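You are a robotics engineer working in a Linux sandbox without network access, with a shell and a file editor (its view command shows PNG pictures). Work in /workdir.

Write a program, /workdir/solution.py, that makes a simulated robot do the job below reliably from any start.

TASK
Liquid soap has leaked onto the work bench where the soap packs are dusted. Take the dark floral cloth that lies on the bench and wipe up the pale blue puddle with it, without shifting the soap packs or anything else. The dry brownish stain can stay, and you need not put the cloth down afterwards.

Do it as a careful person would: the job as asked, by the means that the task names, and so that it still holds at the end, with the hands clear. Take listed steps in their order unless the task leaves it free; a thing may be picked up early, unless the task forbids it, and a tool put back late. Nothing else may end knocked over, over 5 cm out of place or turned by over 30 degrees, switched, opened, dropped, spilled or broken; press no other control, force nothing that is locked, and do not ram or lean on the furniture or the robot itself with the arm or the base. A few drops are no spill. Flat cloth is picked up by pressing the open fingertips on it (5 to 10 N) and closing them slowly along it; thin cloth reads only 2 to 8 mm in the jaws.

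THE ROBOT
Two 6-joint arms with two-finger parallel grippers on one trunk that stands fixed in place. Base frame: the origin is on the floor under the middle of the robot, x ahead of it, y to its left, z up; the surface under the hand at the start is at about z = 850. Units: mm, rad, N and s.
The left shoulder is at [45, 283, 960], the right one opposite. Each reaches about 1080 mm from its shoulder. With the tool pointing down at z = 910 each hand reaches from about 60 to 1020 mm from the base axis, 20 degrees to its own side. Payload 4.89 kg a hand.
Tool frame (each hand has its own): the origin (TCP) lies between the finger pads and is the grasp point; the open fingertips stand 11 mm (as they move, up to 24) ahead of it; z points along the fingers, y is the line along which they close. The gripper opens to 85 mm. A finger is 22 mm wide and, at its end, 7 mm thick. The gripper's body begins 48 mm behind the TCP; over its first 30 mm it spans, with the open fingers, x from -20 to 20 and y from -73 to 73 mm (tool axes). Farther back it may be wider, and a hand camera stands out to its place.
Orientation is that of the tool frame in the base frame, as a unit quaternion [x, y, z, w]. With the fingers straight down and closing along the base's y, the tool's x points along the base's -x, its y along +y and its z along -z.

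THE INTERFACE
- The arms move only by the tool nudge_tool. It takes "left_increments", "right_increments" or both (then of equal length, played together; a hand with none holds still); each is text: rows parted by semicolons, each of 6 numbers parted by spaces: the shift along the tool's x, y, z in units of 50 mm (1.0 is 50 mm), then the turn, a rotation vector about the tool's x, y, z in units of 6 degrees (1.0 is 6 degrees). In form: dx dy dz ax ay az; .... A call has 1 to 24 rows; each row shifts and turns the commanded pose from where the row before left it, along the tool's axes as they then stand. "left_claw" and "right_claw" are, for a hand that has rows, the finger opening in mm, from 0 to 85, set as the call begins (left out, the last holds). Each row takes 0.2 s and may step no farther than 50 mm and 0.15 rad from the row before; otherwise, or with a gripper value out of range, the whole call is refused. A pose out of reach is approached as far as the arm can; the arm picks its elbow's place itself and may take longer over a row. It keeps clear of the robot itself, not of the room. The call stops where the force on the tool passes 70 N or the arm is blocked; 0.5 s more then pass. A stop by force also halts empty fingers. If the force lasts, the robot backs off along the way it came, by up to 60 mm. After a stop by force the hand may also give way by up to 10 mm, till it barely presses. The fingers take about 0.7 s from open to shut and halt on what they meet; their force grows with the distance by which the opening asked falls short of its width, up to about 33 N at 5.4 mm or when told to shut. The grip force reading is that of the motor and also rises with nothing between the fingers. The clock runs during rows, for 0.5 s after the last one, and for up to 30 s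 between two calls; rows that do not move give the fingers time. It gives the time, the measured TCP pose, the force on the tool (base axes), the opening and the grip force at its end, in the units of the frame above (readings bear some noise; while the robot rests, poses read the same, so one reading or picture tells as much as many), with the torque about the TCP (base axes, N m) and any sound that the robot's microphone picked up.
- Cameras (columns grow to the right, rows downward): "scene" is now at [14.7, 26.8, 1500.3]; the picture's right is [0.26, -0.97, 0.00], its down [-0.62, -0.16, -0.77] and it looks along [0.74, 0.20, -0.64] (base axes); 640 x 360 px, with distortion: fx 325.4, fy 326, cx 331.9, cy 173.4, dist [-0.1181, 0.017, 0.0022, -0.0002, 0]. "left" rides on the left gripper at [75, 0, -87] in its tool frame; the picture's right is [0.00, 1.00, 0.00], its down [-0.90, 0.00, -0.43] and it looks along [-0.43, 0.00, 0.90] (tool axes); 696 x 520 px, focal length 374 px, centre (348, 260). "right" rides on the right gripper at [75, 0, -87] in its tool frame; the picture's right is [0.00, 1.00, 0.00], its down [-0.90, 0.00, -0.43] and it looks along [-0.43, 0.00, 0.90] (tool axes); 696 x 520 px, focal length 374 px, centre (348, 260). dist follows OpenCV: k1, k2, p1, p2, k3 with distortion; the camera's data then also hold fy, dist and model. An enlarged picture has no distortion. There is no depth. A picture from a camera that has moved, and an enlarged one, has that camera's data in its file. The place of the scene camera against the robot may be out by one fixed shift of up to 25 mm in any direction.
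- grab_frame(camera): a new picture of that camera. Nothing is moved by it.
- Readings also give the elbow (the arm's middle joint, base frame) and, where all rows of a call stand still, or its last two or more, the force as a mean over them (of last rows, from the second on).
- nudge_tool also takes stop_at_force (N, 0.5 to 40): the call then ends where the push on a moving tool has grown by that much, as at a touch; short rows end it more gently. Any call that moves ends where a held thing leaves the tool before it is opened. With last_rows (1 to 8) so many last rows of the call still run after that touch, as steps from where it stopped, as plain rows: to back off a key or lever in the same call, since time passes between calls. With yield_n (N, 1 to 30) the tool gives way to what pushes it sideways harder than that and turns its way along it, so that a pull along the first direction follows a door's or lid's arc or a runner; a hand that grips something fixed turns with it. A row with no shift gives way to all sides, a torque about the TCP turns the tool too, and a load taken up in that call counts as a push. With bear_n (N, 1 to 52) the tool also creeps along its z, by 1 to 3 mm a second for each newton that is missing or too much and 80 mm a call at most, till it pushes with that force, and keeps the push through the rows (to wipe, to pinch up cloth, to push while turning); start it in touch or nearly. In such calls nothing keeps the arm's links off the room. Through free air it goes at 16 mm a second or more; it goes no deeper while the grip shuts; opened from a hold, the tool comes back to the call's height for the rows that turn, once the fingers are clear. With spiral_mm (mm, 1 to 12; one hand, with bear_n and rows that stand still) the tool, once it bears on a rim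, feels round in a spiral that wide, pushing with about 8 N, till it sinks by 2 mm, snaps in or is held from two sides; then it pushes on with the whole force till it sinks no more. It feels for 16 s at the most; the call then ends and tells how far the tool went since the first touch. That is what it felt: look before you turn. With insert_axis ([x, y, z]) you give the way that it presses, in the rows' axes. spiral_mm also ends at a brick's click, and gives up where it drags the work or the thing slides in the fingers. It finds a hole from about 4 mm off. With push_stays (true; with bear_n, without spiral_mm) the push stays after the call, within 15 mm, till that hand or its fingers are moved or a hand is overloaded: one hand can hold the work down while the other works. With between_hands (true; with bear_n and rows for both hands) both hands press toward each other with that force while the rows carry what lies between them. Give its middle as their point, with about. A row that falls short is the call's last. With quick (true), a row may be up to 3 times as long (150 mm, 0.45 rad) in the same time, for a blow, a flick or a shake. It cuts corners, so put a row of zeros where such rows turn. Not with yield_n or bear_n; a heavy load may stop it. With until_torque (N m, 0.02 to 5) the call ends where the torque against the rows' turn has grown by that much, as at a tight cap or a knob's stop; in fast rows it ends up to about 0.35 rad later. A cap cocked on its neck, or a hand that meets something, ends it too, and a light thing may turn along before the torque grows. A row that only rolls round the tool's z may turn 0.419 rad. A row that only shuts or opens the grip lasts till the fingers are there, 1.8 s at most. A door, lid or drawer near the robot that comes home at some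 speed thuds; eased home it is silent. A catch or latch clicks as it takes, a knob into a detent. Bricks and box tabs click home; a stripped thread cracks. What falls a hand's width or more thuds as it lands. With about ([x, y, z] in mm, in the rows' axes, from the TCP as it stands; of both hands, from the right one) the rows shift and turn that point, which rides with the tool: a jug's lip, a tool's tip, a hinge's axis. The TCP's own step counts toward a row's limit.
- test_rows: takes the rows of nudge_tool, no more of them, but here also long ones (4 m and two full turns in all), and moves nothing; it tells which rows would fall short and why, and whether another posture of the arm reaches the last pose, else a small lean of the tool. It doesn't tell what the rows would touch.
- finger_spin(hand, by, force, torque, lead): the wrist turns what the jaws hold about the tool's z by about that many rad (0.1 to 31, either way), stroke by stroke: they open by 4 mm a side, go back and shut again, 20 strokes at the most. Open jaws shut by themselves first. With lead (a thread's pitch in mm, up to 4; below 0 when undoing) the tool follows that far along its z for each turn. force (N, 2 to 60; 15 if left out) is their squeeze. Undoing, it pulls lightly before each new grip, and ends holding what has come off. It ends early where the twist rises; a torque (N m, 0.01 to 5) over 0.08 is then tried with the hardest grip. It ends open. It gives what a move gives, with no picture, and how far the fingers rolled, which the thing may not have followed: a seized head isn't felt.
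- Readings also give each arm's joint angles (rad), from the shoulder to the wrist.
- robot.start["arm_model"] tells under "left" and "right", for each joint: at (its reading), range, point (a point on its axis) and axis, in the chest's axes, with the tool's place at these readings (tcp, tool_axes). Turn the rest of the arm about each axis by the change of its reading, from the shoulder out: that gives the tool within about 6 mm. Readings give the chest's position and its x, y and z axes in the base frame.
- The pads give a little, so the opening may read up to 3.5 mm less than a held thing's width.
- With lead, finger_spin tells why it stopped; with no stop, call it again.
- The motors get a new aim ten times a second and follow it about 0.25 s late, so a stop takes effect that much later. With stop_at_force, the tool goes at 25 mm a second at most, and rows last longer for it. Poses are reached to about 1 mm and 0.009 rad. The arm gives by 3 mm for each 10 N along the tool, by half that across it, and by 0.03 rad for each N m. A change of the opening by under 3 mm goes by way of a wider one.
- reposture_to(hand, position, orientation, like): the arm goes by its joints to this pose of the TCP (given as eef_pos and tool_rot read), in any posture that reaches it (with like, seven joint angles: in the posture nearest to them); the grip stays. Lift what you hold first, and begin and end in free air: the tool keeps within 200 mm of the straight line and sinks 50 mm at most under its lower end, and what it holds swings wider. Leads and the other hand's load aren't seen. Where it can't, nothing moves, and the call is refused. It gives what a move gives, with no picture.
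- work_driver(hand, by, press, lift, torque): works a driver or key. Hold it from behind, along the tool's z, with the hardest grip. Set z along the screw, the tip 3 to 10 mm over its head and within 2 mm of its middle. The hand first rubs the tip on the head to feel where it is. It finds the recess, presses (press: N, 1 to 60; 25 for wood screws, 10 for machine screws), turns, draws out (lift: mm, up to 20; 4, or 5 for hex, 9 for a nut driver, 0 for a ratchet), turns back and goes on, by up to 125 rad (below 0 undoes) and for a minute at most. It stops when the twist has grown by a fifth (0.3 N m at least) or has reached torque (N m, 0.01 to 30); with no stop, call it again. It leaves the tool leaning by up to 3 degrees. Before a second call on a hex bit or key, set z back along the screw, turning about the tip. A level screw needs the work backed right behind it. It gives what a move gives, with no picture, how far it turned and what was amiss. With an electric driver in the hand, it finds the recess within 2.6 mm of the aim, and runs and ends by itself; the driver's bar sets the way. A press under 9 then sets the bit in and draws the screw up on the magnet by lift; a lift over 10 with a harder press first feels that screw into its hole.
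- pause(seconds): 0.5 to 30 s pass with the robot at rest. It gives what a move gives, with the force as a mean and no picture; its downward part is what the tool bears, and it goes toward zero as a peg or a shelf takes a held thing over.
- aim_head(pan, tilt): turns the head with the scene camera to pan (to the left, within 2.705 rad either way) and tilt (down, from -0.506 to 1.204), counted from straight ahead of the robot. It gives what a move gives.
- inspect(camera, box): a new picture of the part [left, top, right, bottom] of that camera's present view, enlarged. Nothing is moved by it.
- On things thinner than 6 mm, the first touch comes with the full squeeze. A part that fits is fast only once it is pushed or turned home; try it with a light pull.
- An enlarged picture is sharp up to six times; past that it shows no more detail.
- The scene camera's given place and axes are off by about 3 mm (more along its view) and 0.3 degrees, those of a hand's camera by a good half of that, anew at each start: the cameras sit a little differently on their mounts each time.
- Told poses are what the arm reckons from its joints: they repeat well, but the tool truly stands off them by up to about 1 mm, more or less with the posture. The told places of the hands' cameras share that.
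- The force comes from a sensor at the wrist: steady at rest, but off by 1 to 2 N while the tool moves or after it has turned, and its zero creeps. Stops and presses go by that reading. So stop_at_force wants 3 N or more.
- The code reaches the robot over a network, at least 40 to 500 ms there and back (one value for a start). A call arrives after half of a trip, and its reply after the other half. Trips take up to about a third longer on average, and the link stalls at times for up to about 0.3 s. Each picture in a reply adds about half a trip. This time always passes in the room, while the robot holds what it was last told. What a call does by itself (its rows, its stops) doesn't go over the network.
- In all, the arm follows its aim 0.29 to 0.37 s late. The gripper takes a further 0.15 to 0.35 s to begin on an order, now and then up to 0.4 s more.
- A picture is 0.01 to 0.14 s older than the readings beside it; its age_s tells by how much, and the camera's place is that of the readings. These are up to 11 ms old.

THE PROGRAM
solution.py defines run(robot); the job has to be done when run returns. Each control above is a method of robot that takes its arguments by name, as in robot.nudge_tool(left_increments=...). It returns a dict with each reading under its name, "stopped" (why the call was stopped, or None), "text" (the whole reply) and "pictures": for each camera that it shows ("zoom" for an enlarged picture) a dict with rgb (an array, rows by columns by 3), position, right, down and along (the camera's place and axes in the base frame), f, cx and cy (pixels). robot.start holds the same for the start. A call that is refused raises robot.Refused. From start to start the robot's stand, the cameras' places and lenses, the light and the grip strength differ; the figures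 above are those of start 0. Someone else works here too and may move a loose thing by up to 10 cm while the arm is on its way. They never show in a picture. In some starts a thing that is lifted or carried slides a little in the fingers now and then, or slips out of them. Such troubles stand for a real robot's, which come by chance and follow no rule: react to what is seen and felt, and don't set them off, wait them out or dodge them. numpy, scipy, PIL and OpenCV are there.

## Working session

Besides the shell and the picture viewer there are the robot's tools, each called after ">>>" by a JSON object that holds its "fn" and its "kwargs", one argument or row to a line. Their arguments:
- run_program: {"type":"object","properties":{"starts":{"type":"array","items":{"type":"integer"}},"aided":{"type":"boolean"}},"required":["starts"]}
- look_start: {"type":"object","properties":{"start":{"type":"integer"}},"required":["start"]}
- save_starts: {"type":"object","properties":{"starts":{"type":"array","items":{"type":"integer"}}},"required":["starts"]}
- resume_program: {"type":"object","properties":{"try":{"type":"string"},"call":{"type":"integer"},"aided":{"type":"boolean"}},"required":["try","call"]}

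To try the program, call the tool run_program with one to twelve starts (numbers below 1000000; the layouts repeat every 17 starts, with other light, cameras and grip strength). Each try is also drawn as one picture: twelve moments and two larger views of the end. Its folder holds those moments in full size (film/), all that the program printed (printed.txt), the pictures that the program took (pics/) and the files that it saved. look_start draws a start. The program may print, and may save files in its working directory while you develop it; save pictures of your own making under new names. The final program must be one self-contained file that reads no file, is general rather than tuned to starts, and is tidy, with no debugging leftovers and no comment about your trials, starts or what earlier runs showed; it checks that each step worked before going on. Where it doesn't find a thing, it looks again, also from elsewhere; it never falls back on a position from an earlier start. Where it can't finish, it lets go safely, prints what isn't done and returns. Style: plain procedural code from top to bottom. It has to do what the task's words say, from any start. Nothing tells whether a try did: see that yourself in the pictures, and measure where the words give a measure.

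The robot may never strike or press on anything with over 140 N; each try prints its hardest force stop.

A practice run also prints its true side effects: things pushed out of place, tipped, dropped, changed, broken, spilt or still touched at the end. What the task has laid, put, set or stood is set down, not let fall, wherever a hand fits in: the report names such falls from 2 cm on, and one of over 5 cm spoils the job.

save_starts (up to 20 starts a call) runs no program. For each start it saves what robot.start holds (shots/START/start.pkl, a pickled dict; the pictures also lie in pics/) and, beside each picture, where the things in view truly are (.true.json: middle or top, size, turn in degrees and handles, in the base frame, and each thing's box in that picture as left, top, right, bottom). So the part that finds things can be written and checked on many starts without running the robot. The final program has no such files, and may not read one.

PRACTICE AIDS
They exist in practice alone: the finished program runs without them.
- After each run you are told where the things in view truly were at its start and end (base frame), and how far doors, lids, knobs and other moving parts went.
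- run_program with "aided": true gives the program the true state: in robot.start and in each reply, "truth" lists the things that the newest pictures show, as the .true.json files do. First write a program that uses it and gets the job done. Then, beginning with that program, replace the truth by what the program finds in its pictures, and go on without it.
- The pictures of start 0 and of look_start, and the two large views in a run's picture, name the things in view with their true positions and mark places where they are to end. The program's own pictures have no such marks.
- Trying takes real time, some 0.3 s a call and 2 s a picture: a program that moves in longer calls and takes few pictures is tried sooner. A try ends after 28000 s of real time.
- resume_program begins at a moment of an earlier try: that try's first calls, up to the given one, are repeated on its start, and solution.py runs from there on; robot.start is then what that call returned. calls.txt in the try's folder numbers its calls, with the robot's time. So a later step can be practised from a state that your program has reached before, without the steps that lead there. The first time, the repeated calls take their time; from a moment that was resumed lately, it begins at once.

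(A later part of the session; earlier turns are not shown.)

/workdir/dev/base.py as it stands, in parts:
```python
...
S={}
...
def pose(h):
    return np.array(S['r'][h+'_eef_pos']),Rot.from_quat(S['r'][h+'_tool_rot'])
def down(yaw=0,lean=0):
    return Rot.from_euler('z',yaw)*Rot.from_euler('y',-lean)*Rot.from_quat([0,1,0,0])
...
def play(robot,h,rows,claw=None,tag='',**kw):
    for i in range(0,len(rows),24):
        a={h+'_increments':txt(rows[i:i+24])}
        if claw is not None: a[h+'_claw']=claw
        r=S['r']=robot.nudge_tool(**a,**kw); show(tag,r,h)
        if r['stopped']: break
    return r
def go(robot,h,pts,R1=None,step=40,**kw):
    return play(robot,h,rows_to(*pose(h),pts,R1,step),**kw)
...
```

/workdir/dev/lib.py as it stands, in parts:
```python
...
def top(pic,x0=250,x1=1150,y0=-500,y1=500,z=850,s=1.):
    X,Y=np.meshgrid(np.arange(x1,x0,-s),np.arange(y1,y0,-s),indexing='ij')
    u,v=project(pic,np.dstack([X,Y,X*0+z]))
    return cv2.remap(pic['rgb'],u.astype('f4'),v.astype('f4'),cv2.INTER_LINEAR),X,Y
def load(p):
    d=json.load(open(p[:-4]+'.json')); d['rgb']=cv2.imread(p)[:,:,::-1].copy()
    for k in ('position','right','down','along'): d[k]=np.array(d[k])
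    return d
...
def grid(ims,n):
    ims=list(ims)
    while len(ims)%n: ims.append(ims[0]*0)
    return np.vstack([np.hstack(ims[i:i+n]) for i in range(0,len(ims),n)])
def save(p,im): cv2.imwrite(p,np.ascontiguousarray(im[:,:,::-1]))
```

```bash
cd /workdir; ls -R runs/002_start0; cat runs/002_start0/calls.txt | cut -c1-200; grep -v '^left_\|^right_\|^chest\|^head' runs/002_start0/printed.txt | cut -c1-700
```

```text
runs/002_start0:
calls.txt
film
film.png
pics
printed.txt
solution.py

runs/002_start0/film:
00_0s.png
01_6s.png
02_6s.png
03_11s.png
04_18s.png
05_25s.png
06_25s.png
07_34s.png
08_42s.png
09_42s.png
10_42s.png
11_43s.png

runs/002_start0/pics:
000_left.json
000_left.png
000_right.json
000_right.png
000_scene.json
000_scene.png
029_scene.json
029_scene.png
030_right.json
030_right.png
1 1.4 s aim_head
2 1.7 s test_rows
3 2.0 s test_rows
4 2.4 s test_rows
5 2.7 s test_rows
6 3.0 s test_rows
7 3.3 s test_rows
8 3.6 s test_rows
9 6.2 s nudge_tool
10 9.3 s nudge_tool
11 11.5 s nudge_tool
12 13.9 s nudge_tool
13 15.7 s nudge_tool
14 17.9 s nudge_tool
15 20.3 s nudge_tool
16 22.7 s nudge_tool
17 25.3 s nudge_tool
18 27.7 s nudge_tool
19 34.1 s nudge_tool
20 36.2 s nudge_tool
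21 38.1 s nudge_tool
22 42.0 s nudge_tool
23 42.4 s grab_frame
24 42.8 s grab_frame
time_s: 1.4
(915, -46, 862) 0 0 {'stopped': None, 'text': 'right hand would fall short: row 13 (row 13: joint 3 at its end (1 is at the shoulder); short by 24.0 mm and 0.0 rad; no clear posture reaches the last pose from here; it does with the tool turned by [0.367, -0.367, 0.0] rad about the base axes)', 'right hand would fall short': 'row 13 (row 13: joint 3 at its end (1 is at the shoulder); short by 24.0 mm and 0.0 rad; no clear posture reaches the last pose from here; it does with the tool turned by [0.367, -0.367, 0.0] rad about the base axes)', 'pictures': {}}
(890, -60, 862) 0 0 {'stopped': None, 'text': 'every row is in reach', 'every row is in reach': '', 'pictures': {}}
(890, -60, 1050) 0 0 {'stopped': None, 'text': 'right hand would fall short: row 10, 11 (row 10: joint 3 at its end (1 is at the shoulder); short by 14.0 mm and 0.0 rad; no clear posture reaches the last pose from here; it does with the tool turned by [0.367, -0.367, 0.0] rad about the base axes)', 'right hand would fall short': 'row 10, 11 (row 10: joint 3 at its end (1 is at the shoulder); short by 14.0 mm and 0.0 rad; no clear posture reaches the last pose from here; it does with the tool turned by [0.367, -0.367, 0.0] rad about the base axes)', 'pictures': {}}
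(915, -46, 862) 0.27 0.15 {'stopped': None, 'text': 'every row is in reach', 'every row is in reach': '', 'pictures': {}}
(915, -46, 1050) 0.27 0.15 {'stopped': None, 'text': 'right hand would fall short: row 11 (row 11: joint 3 at its end (1 is at the shoulder); short by 40.0 mm and 0.035 rad; no clear posture reaches the last pose from here; it does with the tool turned by [0.454, -0.262, 0.052] rad about the base axes)', 'right hand would fall short': 'row 11 (row 11: joint 3 at its end (1 is at the shoulder); short by 40.0 mm and 0.035 rad; no clear posture reaches the last pose from here; it does with the tool turned by [0.454, -0.262, 0.052] rad about the base axes)', 'pictures': {}}
(915, -46, 1050) 0.27 0.3 {'stopped': None, 'text': 'every row is in reach', 'every row is in reach': '', 'pictures': {}}
(1000, -46, 862) 0.27 0.4 {'stopped': None, 'text': 'every row is in reach', 'every row is in reach': '', 'pictures': {}}
puddle view t 6.2 [460.4, -109.6, 1079.6] F [0.1, 0.1, -0.4] M [0.01, 0.02, 0.01] w 85.3 gf 0.1 stop None []
cloth view t 9.3 [825.6, -62.6, 1078.5] F [0.0, 0.1, 0.1] M [-0.02, 0.01, 0.02] w 85.3 gf 0.1 stop None []
time_s: 9.3
right hand out of reach, approached as far as the arm can: row 10 (row 10: joint 3 at its end (1 is at the shoulder); short by 15.0 mm and 0.017 rad)
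right joints allow a turn about the tool's z of: [2.967, -2.967]
above t 11.5 [889.5, -60.3, 885.7] F [-0.3, 0.0, 0.4] M [0.0, -0.05, 0.03] w 85.3 gf 0.0 stop None []
touch t 13.9 [890.4, -60.1, 864.9] F [0.4, -0.6, 1.6] M [0.08, 0.06, -0.01] w 85.3 gf 0.0 stop stopped in row 8 (right hand): the force on the tool changed by as much as was asked; the commanded pose now lies on the row's line, as far along as the tool got []
time_s: 13.9
right joints allow a turn about the tool's z of: [2.967, -2.967]
stopped in row 8 (right hand): the force on the tool changed by as much as was asked; the commanded pose now lies on the row's line, as far along as the tool got
bear t 15.7 [890.5, -60.1, 864.0] F [-0.1, 0.1, 7.0] M [-0.01, 0.07, 0.0] w 85.5 gf 0.9 stop None []
time_s: 15.7
right joints allow a turn about the tool's z of: [2.967, -2.967]
close t 17.9 [890.5, -59.5, 870.2] F [2.0, 0.5, 8.5] M [-0.08, 0.01, -0.02] w 67.1 gf 3.0 stop None []
close t 20.3 [890.3, -60.1, 873.2] F [-0.2, -0.1, 7.4] M [-0.05, 0.05, -0.01] w 52.8 gf 1.4 stop None []
close t 22.7 [890.6, -60.1, 875.8] F [2.6, 0.0, 6.5] M [-0.03, 0.01, -0.02] w 38.0 gf 0.8 stop None []
close t 25.3 [890.3, -60.0, 877.2] F [0.2, -0.3, 7.2] M [-0.06, 0.11, -0.02] w 22.9 gf 0.6 stop None []
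close t 27.7 [890.6, -59.8, 877.6] F [0.3, -0.1, 7.3] M [-0.02, 0.0, -0.01] w 8.8 gf 5.7 stop None []
close t 34.1 [890.6, -59.8, 877.6] F [0.8, -0.1, 7.2] M [-0.03, 0.06, -0.01] w 8.8 gf 6.0 stop None []
time_s: 34.1
right joints allow a turn about the tool's z of: [2.967, -2.967]
lift t 36.2 [880.0, -60.3, 933.6] F [0.2, 0.4, -0.5] M [-0.06, 0.03, -0.03] w 8.1 gf 3.6 stop None []
lift t 38.1 [855.1, -60.4, 1016.0] F [0.9, 0.3, -0.8] M [-0.02, 0.14, -0.03] w 8.1 gf 3.8 stop None []
[{'name': 'spare floral cloth', 'centre': [861.0, -64.0, 955.0], 'corners': [[796.0, -109.0, 1007.0], [909.0, -122.0, 951.0], [899.0, 5.0, 896.0], [844.0, -17.0, 904.0]], 'top_z': 1021.0, 'own_corners': [[870.0, -126.0, 896.0], [915.0, -18.0, 869.0], [821.0, -61.0, 891.0], [805.0, -114.0, 939.0]], 'lies_open': 0.26}]
carry t 42.0 [460.0, -110.0, 1079.4] F [1.0, 0.1, -0.6] M [0.02, 0.16, -0.01] w 8.1 gf 3.0 stop None []
[{'name': 'spare floral cloth', 'centre': [465.0, -115.0, 1018.0], 'corners': [[386.0, -135.0, 1072.0], [494.0, -187.0, 1015.0], [536.0, -91.0, 933.0], [456.0, -67.0, 966.0]], 'top_z': 1084.0, 'own_corners': [[460.0, -176.0, 957.0], [536.0, -91.0, 933.0], [425.0, -106.0, 954.0], [388.0, -139.0, 1003.0]], 'lies_open': 0.26}]
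taken dict_keys(['stopped', 'text', 'taken', 'truth', 'pictures'])
```

View /workdir/runs/002_start0/film.png

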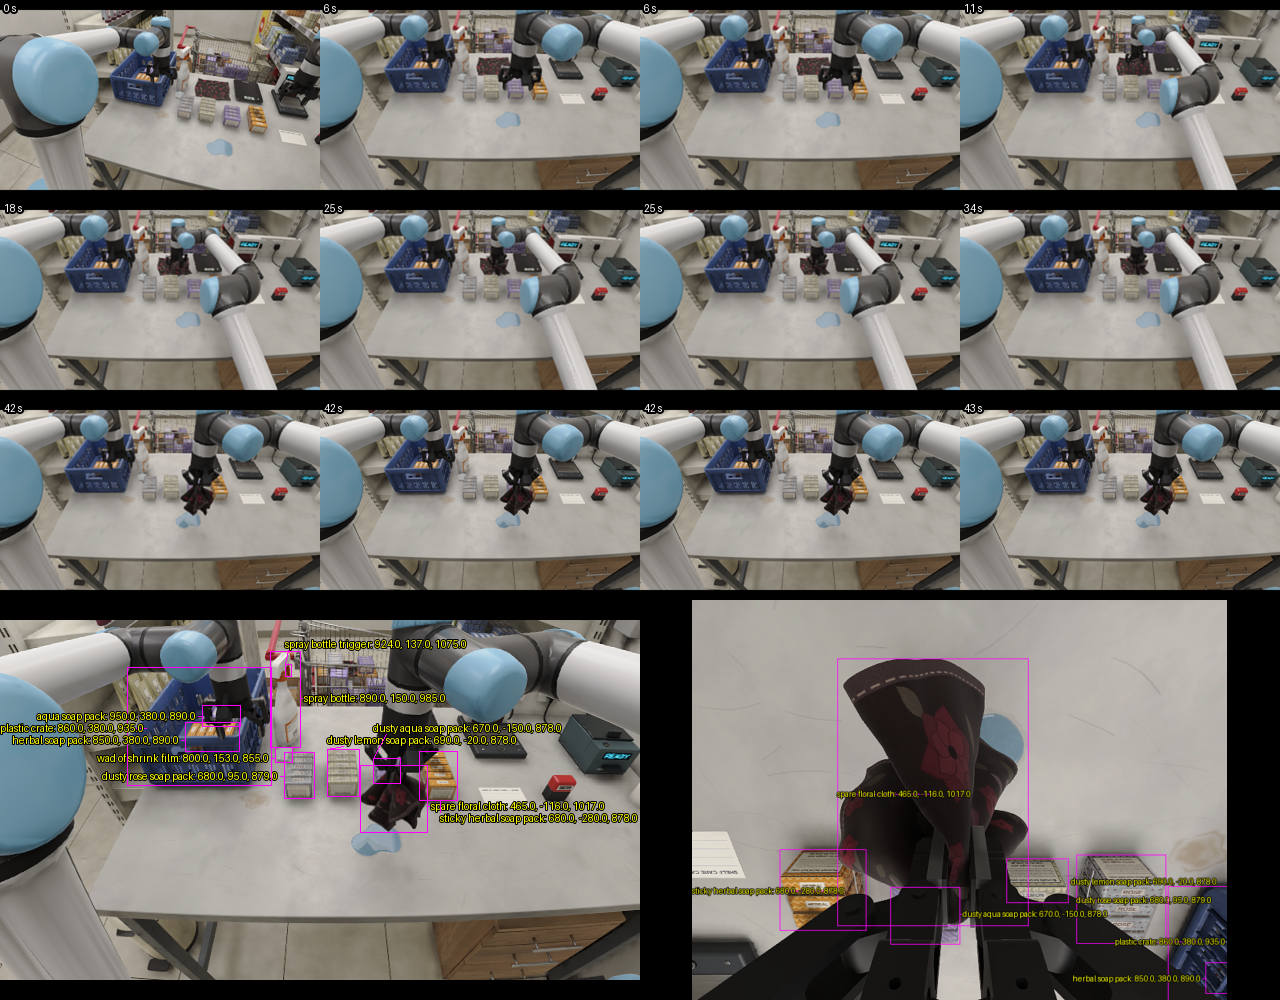

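```bash
cd /workdir; cat dev/base.py > solution.py; cat >> solution.py <<'E'
def cl(r): print([(t['centre'],t['own_corners'],t['top_z']) for t in r['truth'] if 'cloth' in t['name']])
def run(robot):
    h='right'
    S['r']=robot.start
    go(robot,h,[(478,-280,1080)],down(),tag='aside')
    robot.grab_frame(camera='scene'); robot.inspect(camera='scene',box=[240,150,480,285])
    go(robot,h,[(478,-280,1000),(478,-240,915)],down(),step=15,tag='lower')
    cl(robot.grab_frame(camera='scene')); robot.grab_frame(camera='right')
    go(robot,h,[(478,-240,865)],step=4,stop_at_force=4,tag='touch')
    cl(robot.grab_frame(camera='scene')); robot.grab_frame(camera='right')
    play(robot,h,[Z]*3,bear_n=6,tag='bear')
    p,R=pose(h)
    go(robot,h,[(478,-110,p[2])],step=12,bear_n=6,tag='wipe')
    cl(robot.inspect(camera='scene',box=[240,150,480,285])); robot.grab_frame(camera='right')
    p,R=pose(h)
    go(robot,h,[(478,20,p[2])],step=12,bear_n=6,tag='wipe')
    cl(robot.inspect(camera='scene',box=[240,150,480,285])); robot.grab_frame(camera='right')
    go(robot,h,[(478,20,1080),(478,-280,1080)],step=30,tag='lift')
    cl(robot.inspect(camera='scene',box=[240,150,480,285])); robot.grab_frame(camera='right')
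E
```

```text
(no output)
```

>>> {"fn": "resume_program", "kwargs": {
  "try": "002_start0",
  "call": 22,
  "aided": true
}}

```text
start 0: the program ran to its end; ended at 69 s after 19 calls; force stops 0; side effects: bench cloth is still touched; picture: runs/003_start0/film.png
truly, at the start (base frame, mm): spare floral cloth middle [915.0, -46.0, 854.0], its own corners [[1028.0, -152.0, 855.0], [1017.0, 60.0, 856.0], [817.0, 54.0, 853.0], [829.0, -159.0, 853.0]], 100% lying open; dusty rose soap pack middle [680.0, 95.0, 879.0], turned 90.0 degrees; sticky herbal soap pack middle [680.0, -280.0, 878.0], turned 90.0 degrees; wad of shrink film middle [800.0, 153.0, 855.0], its own corners [[783.0, 141.0, 850.0], [818.0, 184.0, 858.0], [827.0, 162.0, 859.0], [775.0, 122.0, 852.0]], 24% lying open; shelf care card middle [620.0, -470.0, 850.0], turned -90.0 degrees; spray bottle middle [890.0, 150.0, 985.0], turned 160.0 degrees; dusty aqua soap pack middle [670.0, -150.0, 878.0], turned 90.0 degrees; spray bottle trigger middle [924.0, 137.0, 1075.0], turned to -0.0 degrees (shut 0.0, open 20.0); dusty lemon soap pack middle [690.0, -20.0, 878.0], turned 90.0 degrees; plastic crate middle [860.0, 380.0, 935.0], turned -180.0 degrees; herbal soap pack middle [850.0, 380.0, 890.0], turned 180.0 degrees; scan key middle [800.0, -520.0, 879.0], slid to -0.0 (shut 0.0, open 2.0); self-inking stamp middle [620.0, -620.0, 894.0], turned -90.0 degrees; kitchen scale tare button middle [864.0, -325.0, 869.0], slid to -0.0 (shut 0.0, open 2.0); stamp's sprung foot middle [620.0, -620.0, 869.0], slid to -0.0 (shut 0.0, open 12.0); aqua soap pack middle [950.0, 380.0, 890.0], turned -180.0 degrees
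truly, at the end (base frame, mm): spare floral cloth middle [481.0, -288.0, 1015.0], its own corners [[457.0, -339.0, 959.0], [559.0, -279.0, 936.0], [437.0, -303.0, 958.0], [412.0, -300.0, 993.0]], 25% lying open; dusty rose soap pack middle [680.0, 95.0, 879.0], turned 90.0 degrees; wad of shrink film middle [800.0, 153.0, 855.0], its own corners [[783.0, 141.0, 850.0], [818.0, 184.0, 858.0], [827.0, 162.0, 859.0], [775.0, 122.0, 852.0]], 24% lying open; spray bottle middle [890.0, 150.0, 985.0], turned 160.0 degrees; sticky herbal soap pack middle [680.0, -280.0, 878.0], turned 90.0 degrees; spray bottle trigger middle [924.0, 137.0, 1075.0], turned to -0.0 degrees (shut 0.0, open 20.0); dusty lemon soap pack middle [690.0, -20.0, 878.0], turned 90.0 degrees; plastic crate middle [860.0, 380.0, 935.0], turned -180.0 degrees; herbal soap pack middle [850.0, 380.0, 890.0], turned 180.0 degrees; dusty aqua soap pack middle [670.0, -150.0, 878.0], turned 90.0 degrees; shelf care card middle [620.0, -470.0, 850.0], turned -90.0 degrees; aqua soap pack middle [950.0, 380.0, 890.0], turned -180.0 degrees; self-inking stamp middle [620.0, -620.0, 894.0], turned -90.0 degrees; stamp's sprung foot middle [620.0, -620.0, 869.0], slid to -0.0 (shut 0.0, open 12.0)
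truly, parts that move: spray bottle trigger turns from 0 (shut) to 20 (open) degrees: -0 at the start, -0 to -0 on the way, -0 at the end; scan key slides from 0 (shut) to 2 (open) mm: -0 at the start, -0 to -0 on the way, -0 at the end; kitchen scale tare button slides from 0 (shut) to 2 (open) mm: -0 at the start, -0 to -0 on the way, -0 at the end; stamp's sprung foot slides from 0 (shut) to 12 (open) mm: -0 at the start, -0 to -0 on the way, -0 at the end
aside t 44.0 [477.4, -280.1, 1079.9] F [0.2, 0.7, -0.7] M [-0.09, 0.04, -0.02] w 8.1 gf 3.4 stop None []
lower t 48.6 [477.7, -240.6, 915.2] F [0.2, 0.2, 0.2] M [-0.01, 0.03, -0.01] w 8.1 gf 3.7 stop None []
[([483.0, -258.0, 877.0], [[466.0, -339.0, 853.0], [567.0, -252.0, 854.0], [445.0, -271.0, 853.0], [413.0, -292.0, 853.0]], 919.0)]
touch t 52.4 [477.8, -240.4, 887.6] F [-0.2, 0.6, 2.5] M [-0.07, 0.02, -0.01] w 8.1 gf 3.4 stop stopped in row 10 (right hand): the force on the tool changed by as much as was asked; the commanded pose now lies on the row's line, as far along as the tool got []
[([484.0, -259.0, 867.0], [[462.0, -343.0, 853.0], [567.0, -252.0, 854.0], [444.0, -268.0, 853.0], [422.0, -306.0, 853.0]], 898.0)]
bear t 54.9 [477.7, -240.3, 886.8] F [-0.1, 0.1, 4.8] M [-0.04, 0.03, -0.01] w 8.1 gf 3.5 stop None []
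wipe t 58.1 [477.5, -110.5, 886.1] F [0.6, -2.3, 5.5] M [0.01, 0.02, -0.03] w 8.1 gf 3.9 stop None []
[([485.0, -134.0, 866.0], [[454.0, -222.0, 853.0], [578.0, -120.0, 856.0], [444.0, -139.0, 853.0], [423.0, -178.0, 853.0]], 896.0)]
wipe t 62.3 [477.2, 20.0, 885.7] F [0.7, -2.3, 6.3] M [-0.07, 0.01, -0.02] w 8.1 gf 3.5 stop None []
[([486.0, -5.0, 865.0], [[457.0, -93.0, 853.0], [567.0, 6.0, 863.0], [444.0, -9.0, 853.0], [425.0, -49.0, 853.0]], 895.0)]
lift t 67.7 [477.6, -280.8, 1076.6] F [0.5, 0.6, -0.9] M [-0.08, 0.09, -0.01] w 8.1 gf 3.8 stop None []
[([481.0, -289.0, 1016.0], [[462.0, -344.0, 959.0], [555.0, -277.0, 935.0], [437.0, -305.0, 959.0], [412.0, -309.0, 995.0]], 1081.0)]
```

```bash
cd /workdir; ls runs runs/003*/pics
```

```text
runs:
002_start0
003_start0

runs/003_start0/pics:
031_scene.json
031_scene.png
032_zoom.json
032_zoom.png
034_scene.json
034_scene.png
035_right.json
035_right.png
037_scene.json
037_scene.png
038_right.json
038_right.png
042_zoom.json
042_zoom.png
043_right.json
043_right.png
045_zoom.json
045_zoom.png
046_right.json
046_right.png
049_zoom.json
049_zoom.png
050_right.json
050_right.png
```

```bash
cd /workdir; cat > dev/mont.py <<'E'
import sys,cv2,numpy as np
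from lib import grid
n=int(sys.argv[1]); W=1500//n; H=int(W*0.62)
ims=[]
for f in sys.argv[2:]:
    im=cv2.imread(f); s=min(W/im.shape[1],H/im.shape[0]); im=cv2.resize(im,None,fx=s,fy=s,interpolation=cv2.INTER_AREA)
    o=np.zeros((H,W,3),'u1'); o[:im.shape[0],:im.shape[1]]=im[:H,:W]
    p=f.split('/'); cv2.putText(o,(p[-3] if len(p)>2 else '')+' '+p[-1],(5,15),0,.5,(0,255,255),1); ims.append(o)
cv2.imwrite('/workdir/dev/t.png',grid(ims,n))
E
python3 dev/mont.py 3 runs/003*/pics/*.png; cat runs/003*/pics/049_zoom.json; file runs/003*/pics/049_zoom.png
```

```text
{"position": [12.0, -0.1, 1489.9], "right": [-0.0004, -1.0, 0.0], "down": [-0.7175, 0.0003, -0.6966], "along": [0.6966, -0.0003, -0.7175], "f": 835.4, "cx": 242.9, "cy": 61.8, "age_s": 0.104}bash: file: command not found
```

View /workdir/dev/t.png

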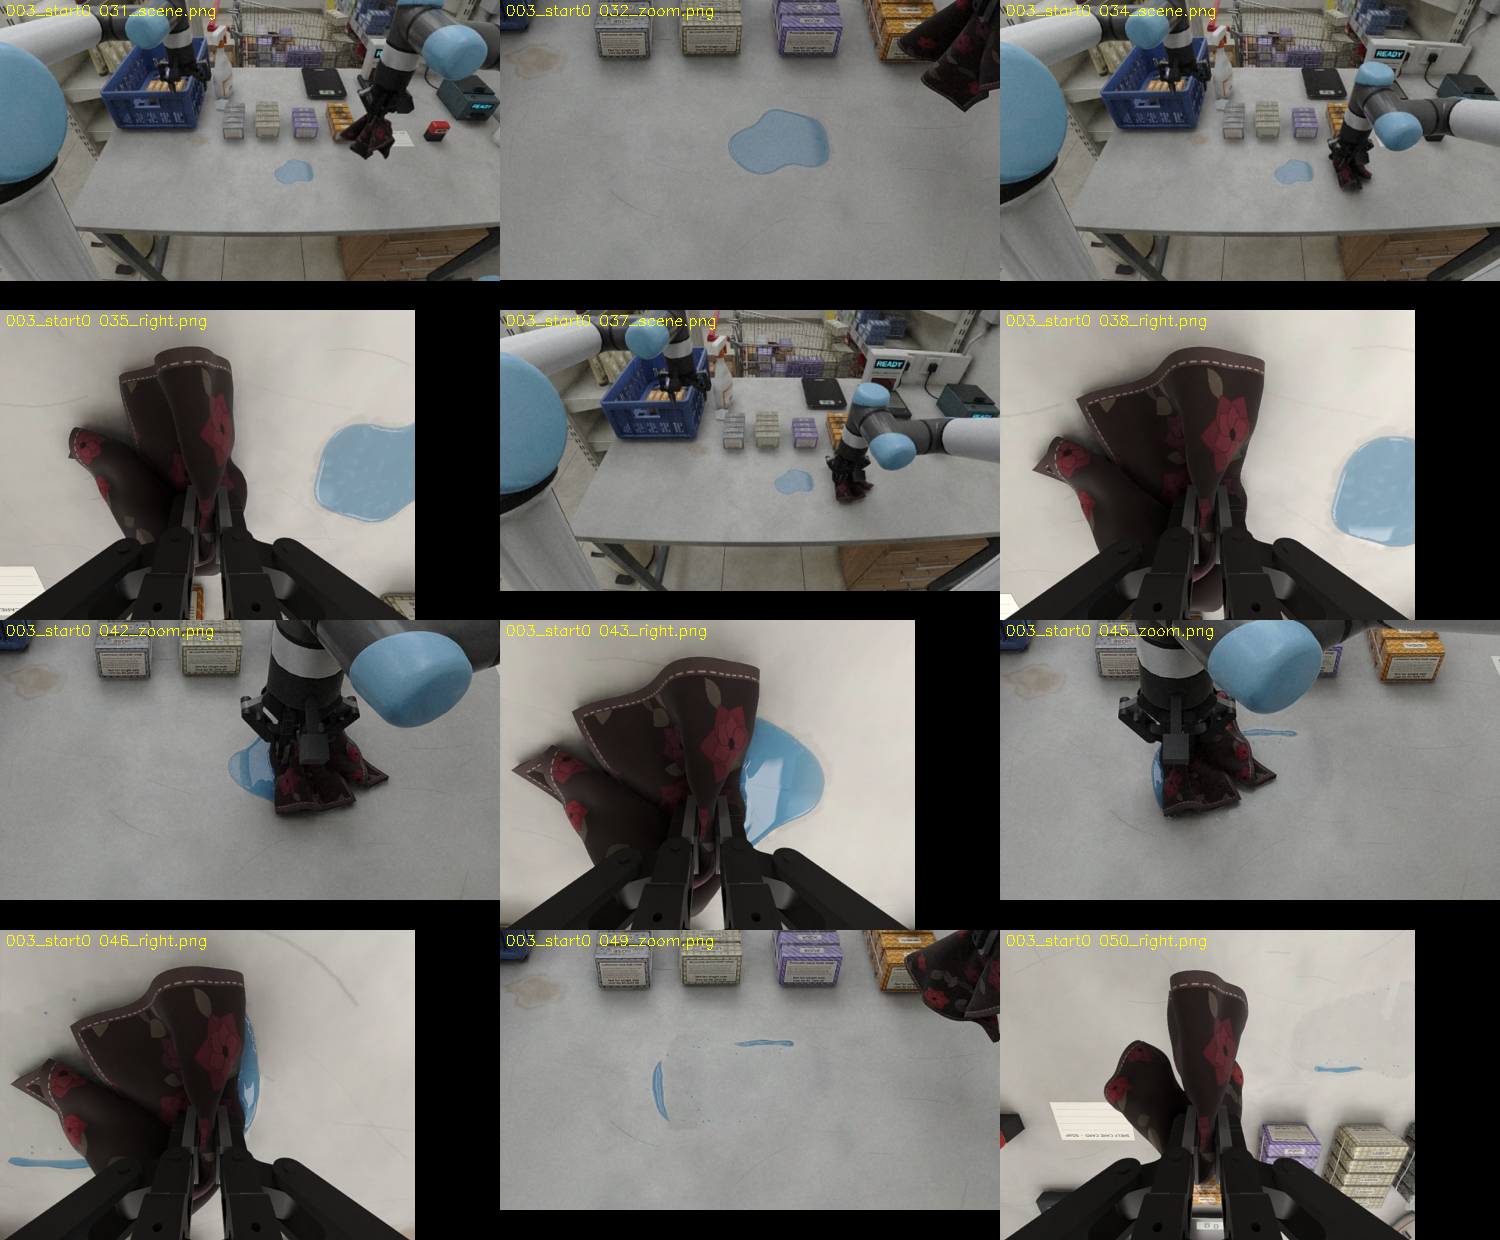

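```bash
cd /workdir/dev; python3 -c "
from lib import *
ims=[]
for f in ('032_zoom','049_zoom','050_right'):
    p=load(f'../runs/003_start0/pics/{f}.png'); print(p['rgb'].shape)
    im,X,Y=top(p,350,650,-260,120,s=.75)
    g=cv2.GaussianBlur(im.astype('f4'),(0,0),1.5)+1
    b=np.log(g[...,2]/g[...,0]); b-=np.median(b); print(np.percentile(b[X<560],[1,16,84,99]))
    ims.append(np.vstack([im,np.dstack([np.clip(128+b*800,0,255).astype('u1')]*3)]))
save('t.png',np.hstack(ims))
"
```

```text
(358, 640, 3)
[-0.01821249 -0.00592065  0.0117099   0.30326661]
(358, 640, 3)
[-0.01421654 -0.00581725  0.01097128  0.2996169 ]
(520, 696, 3)
[-0.50004494 -0.00557369  0.05818196  0.05818196]
```

View /workdir/dev/t.png

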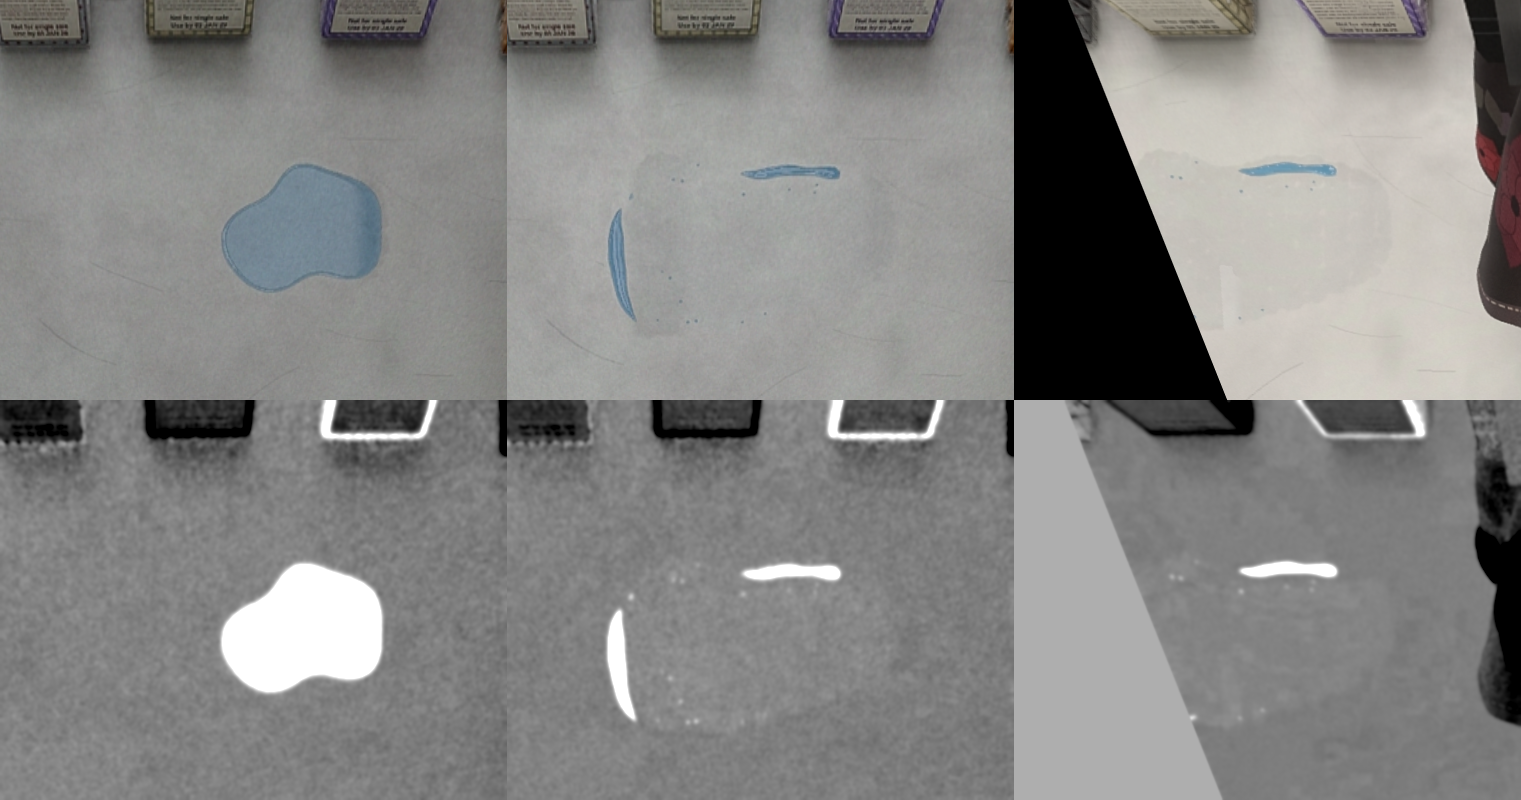

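```bash
cd /workdir; cat dev/base.py > solution.py; cat >> solution.py <<'E'
def cl(r): print([(t['centre'],t['own_corners'],t['top_z']) for t in r['truth'] if 'cloth' in t['name']])
def run(robot):
    h='right'
    S['r']=robot.start
    B=[240,150,480,285]
    for path in ([(490,-230),(490,10)],[(510,-210),(510,30),(450,30),(450,-200),(480,-200),(480,-50)]):
        x,y=path[0]
        go(robot,h,[(x,y-40,1080)],down(),tag='aside')
        go(robot,h,[(x,y-40,1000),(x,y,915)],down(),step=15,tag='lower')
        go(robot,h,[(x,y,865)],step=4,stop_at_force=4,tag='touch')
        for q in path[1:]:
            p,R=pose(h)
            go(robot,h,[(*q,p[2])],step=5 if len(path)==2 else 10,bear_n=6,tag='wipe')
        cl(robot.inspect(camera='scene',box=B))
        go(robot,h,[(*q,1080),(478,-300,1080)],step=30,tag='lift')
        cl(robot.inspect(camera='scene',box=B))
    robot.pause(seconds=10)
    cl(robot.inspect(camera='scene',box=B))
E
```

```text
(no output)
```

>>> {"fn": "resume_program", "kwargs": {
  "try": "002_start0",
  "call": 22,
  "aided": true
}}

```text
start 0: the program ran to its end; ended at 113 s after 22 calls; force stops 0; side effects: bench cloth is still touched; picture: runs/004_start0/film.png
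truly, at the start (base frame, mm): spare floral cloth middle [915.0, -46.0, 854.0], its own corners [[1028.0, -152.0, 855.0], [1017.0, 60.0, 856.0], [817.0, 54.0, 853.0], [829.0, -159.0, 853.0]], 100% lying open; dusty rose soap pack middle [680.0, 95.0, 879.0], turned 90.0 degrees; sticky herbal soap pack middle [680.0, -280.0, 878.0], turned 90.0 degrees; wad of shrink film middle [800.0, 153.0, 855.0], its own corners [[783.0, 141.0, 850.0], [818.0, 184.0, 858.0], [827.0, 162.0, 859.0], [775.0, 122.0, 852.0]], 24% lying open; shelf care card middle [620.0, -470.0, 850.0], turned -90.0 degrees; spray bottle middle [890.0, 150.0, 985.0], turned 160.0 degrees; dusty aqua soap pack middle [670.0, -150.0, 878.0], turned 90.0 degrees; spray bottle trigger middle [924.0, 137.0, 1075.0], turned to -0.0 degrees (shut 0.0, open 20.0); dusty lemon soap pack middle [690.0, -20.0, 878.0], turned 90.0 degrees; plastic crate middle [860.0, 380.0, 935.0], turned -180.0 degrees; herbal soap pack middle [850.0, 380.0, 890.0], turned 180.0 degrees; scan key middle [800.0, -520.0, 879.0], slid to -0.0 (shut 0.0, open 2.0); self-inking stamp middle [620.0, -620.0, 894.0], turned -90.0 degrees; kitchen scale tare button middle [864.0, -325.0, 869.0], slid to -0.0 (shut 0.0, open 2.0); stamp's sprung foot middle [620.0, -620.0, 869.0], slid to -0.0 (shut 0.0, open 12.0); aqua soap pack middle [950.0, 380.0, 890.0], turned -180.0 degrees
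truly, at the end (base frame, mm): spare floral cloth middle [485.0, -298.0, 1015.0], its own corners [[536.0, -358.0, 961.0], [505.0, -244.0, 933.0], [446.0, -308.0, 951.0], [408.0, -310.0, 998.0]], 23% lying open; dusty rose soap pack middle [680.0, 95.0, 879.0], turned 90.0 degrees; wad of shrink film middle [800.0, 153.0, 855.0], its own corners [[783.0, 141.0, 850.0], [818.0, 184.0, 858.0], [827.0, 162.0, 859.0], [775.0, 122.0, 852.0]], 24% lying open; spray bottle middle [890.0, 150.0, 985.0], turned 160.0 degrees; sticky herbal soap pack middle [680.0, -280.0, 878.0], turned 90.0 degrees; spray bottle trigger middle [924.0, 137.0, 1075.0], turned to -0.0 degrees (shut 0.0, open 20.0); dusty lemon soap pack middle [690.0, -20.0, 878.0], turned 90.0 degrees; plastic crate middle [860.0, 380.0, 935.0], turned -180.0 degrees; herbal soap pack middle [850.0, 380.0, 890.0], turned 180.0 degrees; dusty aqua soap pack middle [670.0, -150.0, 878.0], turned 90.0 degrees; shelf care card middle [620.0, -470.0, 850.0], turned -90.0 degrees; aqua soap pack middle [950.0, 380.0, 890.0], turned -180.0 degrees; self-inking stamp middle [620.0, -620.0, 894.0], turned -90.0 degrees; stamp's sprung foot middle [620.0, -620.0, 869.0], slid to -0.0 (shut 0.0, open 12.0); kitchen scale tare button middle [864.0, -325.0, 869.0], slid to -0.0 (shut 0.0, open 2.0)
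truly, parts that move: spray bottle trigger turns from 0 (shut) to 20 (open) degrees: -0 at the start, -0 to -0 on the way, -0 at the end; scan key slides from 0 (shut) to 2 (open) mm: -0 at the start, -0 to -0 on the way, -0 at the end; kitchen scale tare button slides from 0 (shut) to 2 (open) mm: -0 at the start, -0 to -0 on the way, -0 at the end; stamp's sprung foot slides from 0 (shut) to 12 (open) mm: -0 at the start, -0 to -0 on the way, -0 at the end
, -230.1, 916.1] F [0.3, 0.1, -0.2] M [0.0, 0.04, -0.01] w 8.1 gf 3.7 stop None []
touch t 50.1 [489.9, -230.3, 893.2] F [-0.1, 0.2, 1.5] M [-0.04, 0.01, 0.0] w 8.1 gf 3.5 stop stopped in row 9 (right hand): the force on the tool changed by as much as was asked; the commanded pose now lies on the row's line, as far along as the tool got []
wipe t 55.9 [489.6, -113.8, 889.2] F [-0.5, -2.4, 5.7] M [-0.04, -0.06, -0.03] w 8.3 gf 3.5 stop None []
wipe t 61.7 [489.9, 3.4, 889.2] F [0.0, -3.1, 5.1] M [-0.02, -0.03, -0.02] w 8.3 gf 4.2 stop None []
wipe t 62.9 [489.7, 9.0, 888.8] F [-0.7, -2.8, 6.9] M [-0.12, -0.09, -0.02] w 8.3 gf 4.8 stop None []
[([496.0, -12.0, 866.0], [[484.0, -91.0, 853.0], [569.0, -53.0, 853.0], [458.0, -25.0, 853.0], [440.0, -56.0, 853.0]], 894.0)]
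lift t 68.0 [479.9, -300.2, 1076.1] F [-0.2, 0.7, -0.6] M [-0.1, 0.01, -0.01] w 8.1 gf 3.1 stop None []
[([486.0, -307.0, 1014.0], [[481.0, -370.0, 956.0], [557.0, -299.0, 935.0], [435.0, -321.0, 957.0], [410.0, -311.0, 996.0]], 1080.0)]
aside t 69.9 [510.1, -249.4, 1079.8] F [-0.2, 0.1, -0.4] M [-0.01, -0.02, 0.0] w 8.1 gf 3.5 stop None []
lower t 73.5 [509.7, -209.2, 915.4] F [0.2, 0.4, 0.2] M [-0.05, 0.02, 0.01] w 8.1 gf 4.1 stop None []
touch t 76.1 [510.6, -209.8, 891.6] F [-0.9, 0.1, 2.2] M [0.02, 0.0, -0.03] w 8.1 gf 3.4 stop stopped in row 9 (right hand): the force on the tool changed by as much as was asked; the commanded pose now lies on the row's line, as far along as the tool got []
wipe t 81.9 [508.3, 29.9, 880.3] F [-0.2, -3.6, 6.7] M [-0.04, -0.04, -0.04] w 8.3 gf 4.5 stop None []
wipe t 84.1 [450.4, 30.9, 880.5] F [3.1, -0.2, 6.1] M [-0.02, -0.04, 0.01] w 8.1 gf 3.5 stop None []
wipe t 89.9 [449.7, -199.4, 880.9] F [0.4, 3.1, 4.9] M [-0.06, 0.05, 0.0] w 5.2 gf 30.0 stop None []
wipe t 91.7 [478.5, -200.4, 880.8] F [-2.9, -0.1, 5.9] M [-0.03, 0.03, -0.03] w 5.2 gf 29.7 stop None []
wipe t 95.9 [482.0, -50.8, 880.6] F [0.1, -3.7, 6.8] M [-0.01, -0.02, -0.02] w 5.2 gf 29.1 stop None []
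[([490.0, -86.0, 862.0], [[460.0, -156.0, 859.0], [575.0, -136.0, 866.0], [455.0, -148.0, 856.0], [416.0, -114.0, 853.0]], 888.0)]
lift t 100.6 [478.8, -300.2, 1077.4] F [-0.1, 0.8, -0.6] M [-0.1, 0.01, -0.01] w 4.7 gf 29.8 stop None []
[([485.0, -298.0, 1015.0], [[546.0, -352.0, 961.0], [494.0, -253.0, 930.0], [445.0, -309.0, 951.0], [409.0, -302.0, 997.0]], 1082.0)]
[([485.0, -298.0, 1015.0], [[538.0, -356.0, 960.0], [502.0, -243.0, 933.0], [446.0, -307.0, 951.0], [408.0, -309.0, 998.0]], 1082.0)]
```

```bash
cd /workdir; python3 dev/mont.py 2 runs/004*/pics/*.png
```

```text
(no output)
```

View /workdir/dev/t.png

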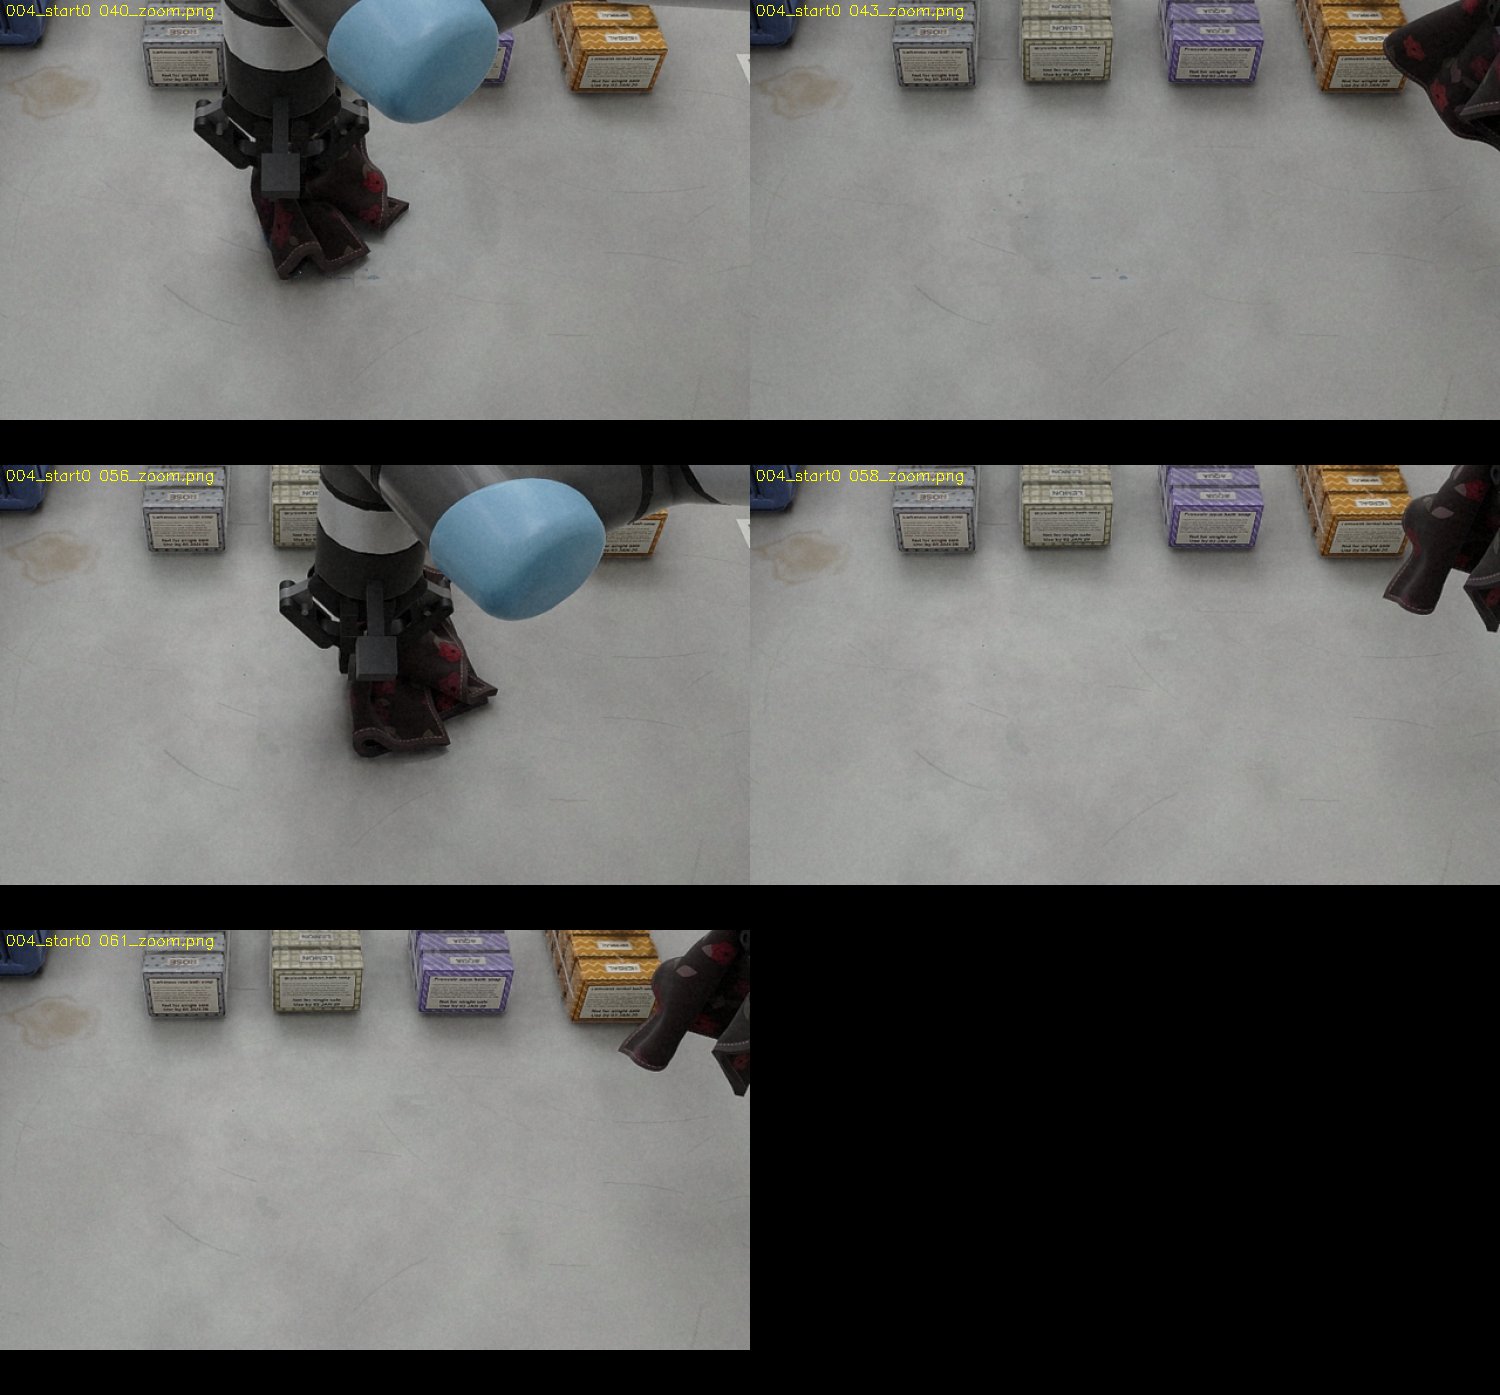

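>>> {"fn": "save_starts", "kwargs": {
  "starts": [17,18,19,20,21,22,23,24,25,26,27,28,29,30,31,32,33,34,35,36]
}}

```text
shots/17: start.pkl, pics/000_scene.true.json, pics/000_right.true.json, pics/000_left.true.json
shots/18: start.pkl, pics/000_scene.true.json, pics/000_right.true.json, pics/000_left.true.json
shots/19: start.pkl, pics/000_scene.true.json, pics/000_right.true.json, pics/000_left.true.json
shots/20: start.pkl, pics/000_scene.true.json, pics/000_right.true.json, pics/000_left.true.json
shots/21: start.pkl, pics/000_scene.true.json, pics/000_right.true.json, pics/000_left.true.json
shots/22: start.pkl, pics/000_scene.true.json, pics/000_right.true.json, pics/000_left.true.json
shots/23: start.pkl, pics/000_scene.true.json, pics/000_right.true.json, pics/000_left.true.json
shots/24: start.pkl, pics/000_scene.true.json, pics/000_right.true.json, pics/000_left.true.json
shots/25: start.pkl, pics/000_scene.true.json, pics/000_right.true.json, pics/000_left.true.json
shots/26: start.pkl, pics/000_scene.true.json, pics/000_right.true.json, pics/000_left.true.json
shots/27: start.pkl, pics/000_scene.true.json, pics/000_right.true.json, pics/000_left.true.json
shots/28: start.pkl, pics/000_scene.true.json, pics/000_right.true.json, pics/000_left.true.json
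shots/29: start.pkl, pics/000_scene.true.json, pics/000_right.true.json, pics/000_left.true.json
shots/30: start.pkl, pics/000_scene.true.json, pics/000_right.true.json, pics/000_left.true.json
shots/31: start.pkl, pics/000_scene.true.json, pics/000_right.true.json, pics/000_left.true.json
shots/32: start.pkl, pics/000_scene.true.json, pics/000_right.true.json, pics/000_left.true.json
shots/33: start.pkl, pics/000_scene.true.json, pics/000_right.true.json, pics/000_left.true.json
shots/34: start.pkl, pics/000_scene.true.json, pics/000_right.true.json, pics/000_left.true.json
shots/35: start.pkl, pics/000_scene.true.json, pics/000_right.true.json, pics/000_left.true.json
shots/36: start.pkl, pics/000_scene.true.json, pics/000_right.true.json, pics/000_left.true.json
```

```bash
cd /workdir; cat dev/base.py > solution.py; cat >> solution.py <<'E'
def cl(r):
    c=[t for t in r['truth'] if 'cloth' in t['name']]
    print([(t['centre'],t['own_corners'],t['top_z']) for t in c]); return c
def run(robot):
    h='right'
    S['r']=r=robot.aim_head(pan=0,tilt=0.8)
    c=np.mean(cl(robot.grab_frame(camera='scene'))[0]['corners'],0)
    mode=int(round((c[1]+50)/50))
    d=c[:2]-[60,-420]; yaw=np.arctan2(d[1],d[0]); u=np.r_[d/np.linalg.norm(d),0]
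    lean=0.25
    R=down(yaw,lean); az=R.apply([0,0,1])
    g=np.r_[c[:2],862]
    go(robot,h,[g-130*u+[0,0,200]],down(yaw,0),tag='view')
    cl(robot.grab_frame(camera='right'))
    go(robot,h,[g-110*az],R,tag='view')
    cl(robot.grab_frame(camera='right')); robot.grab_frame(camera='scene')
    go(robot,h,[g-25*az],R,tag='above')
    r=go(robot,h,[g+10*az],step=4,stop_at_force=4,tag='touch')
    r=play(robot,h,[Z]*2,bear_n=7,tag='bear')
    cl(robot.grab_frame(camera='right'))
    for w in ([0],[60,35,0],[65,45,25,0])[mode]:
        r=play(robot,h,[Z]*3,claw=w,bear_n=7,tag='close')
    p,_=pose(h)
    r=go(robot,h,[p-40*az],step=15,tag='lift')
    r=play(robot,h,[Z],claw=0,tag='reclose')
    r=go(robot,h,[g-70*u+[0,0,200]],step=25,tag='lift')
    cl(robot.grab_frame(camera='right'))
    r=go(robot,h,[(460,-210,1080)],down(),step=30,tag='carry')
    cl(robot.grab_frame(camera='right')); robot.grab_frame(camera='scene')
E
```

```text
(no output)
```

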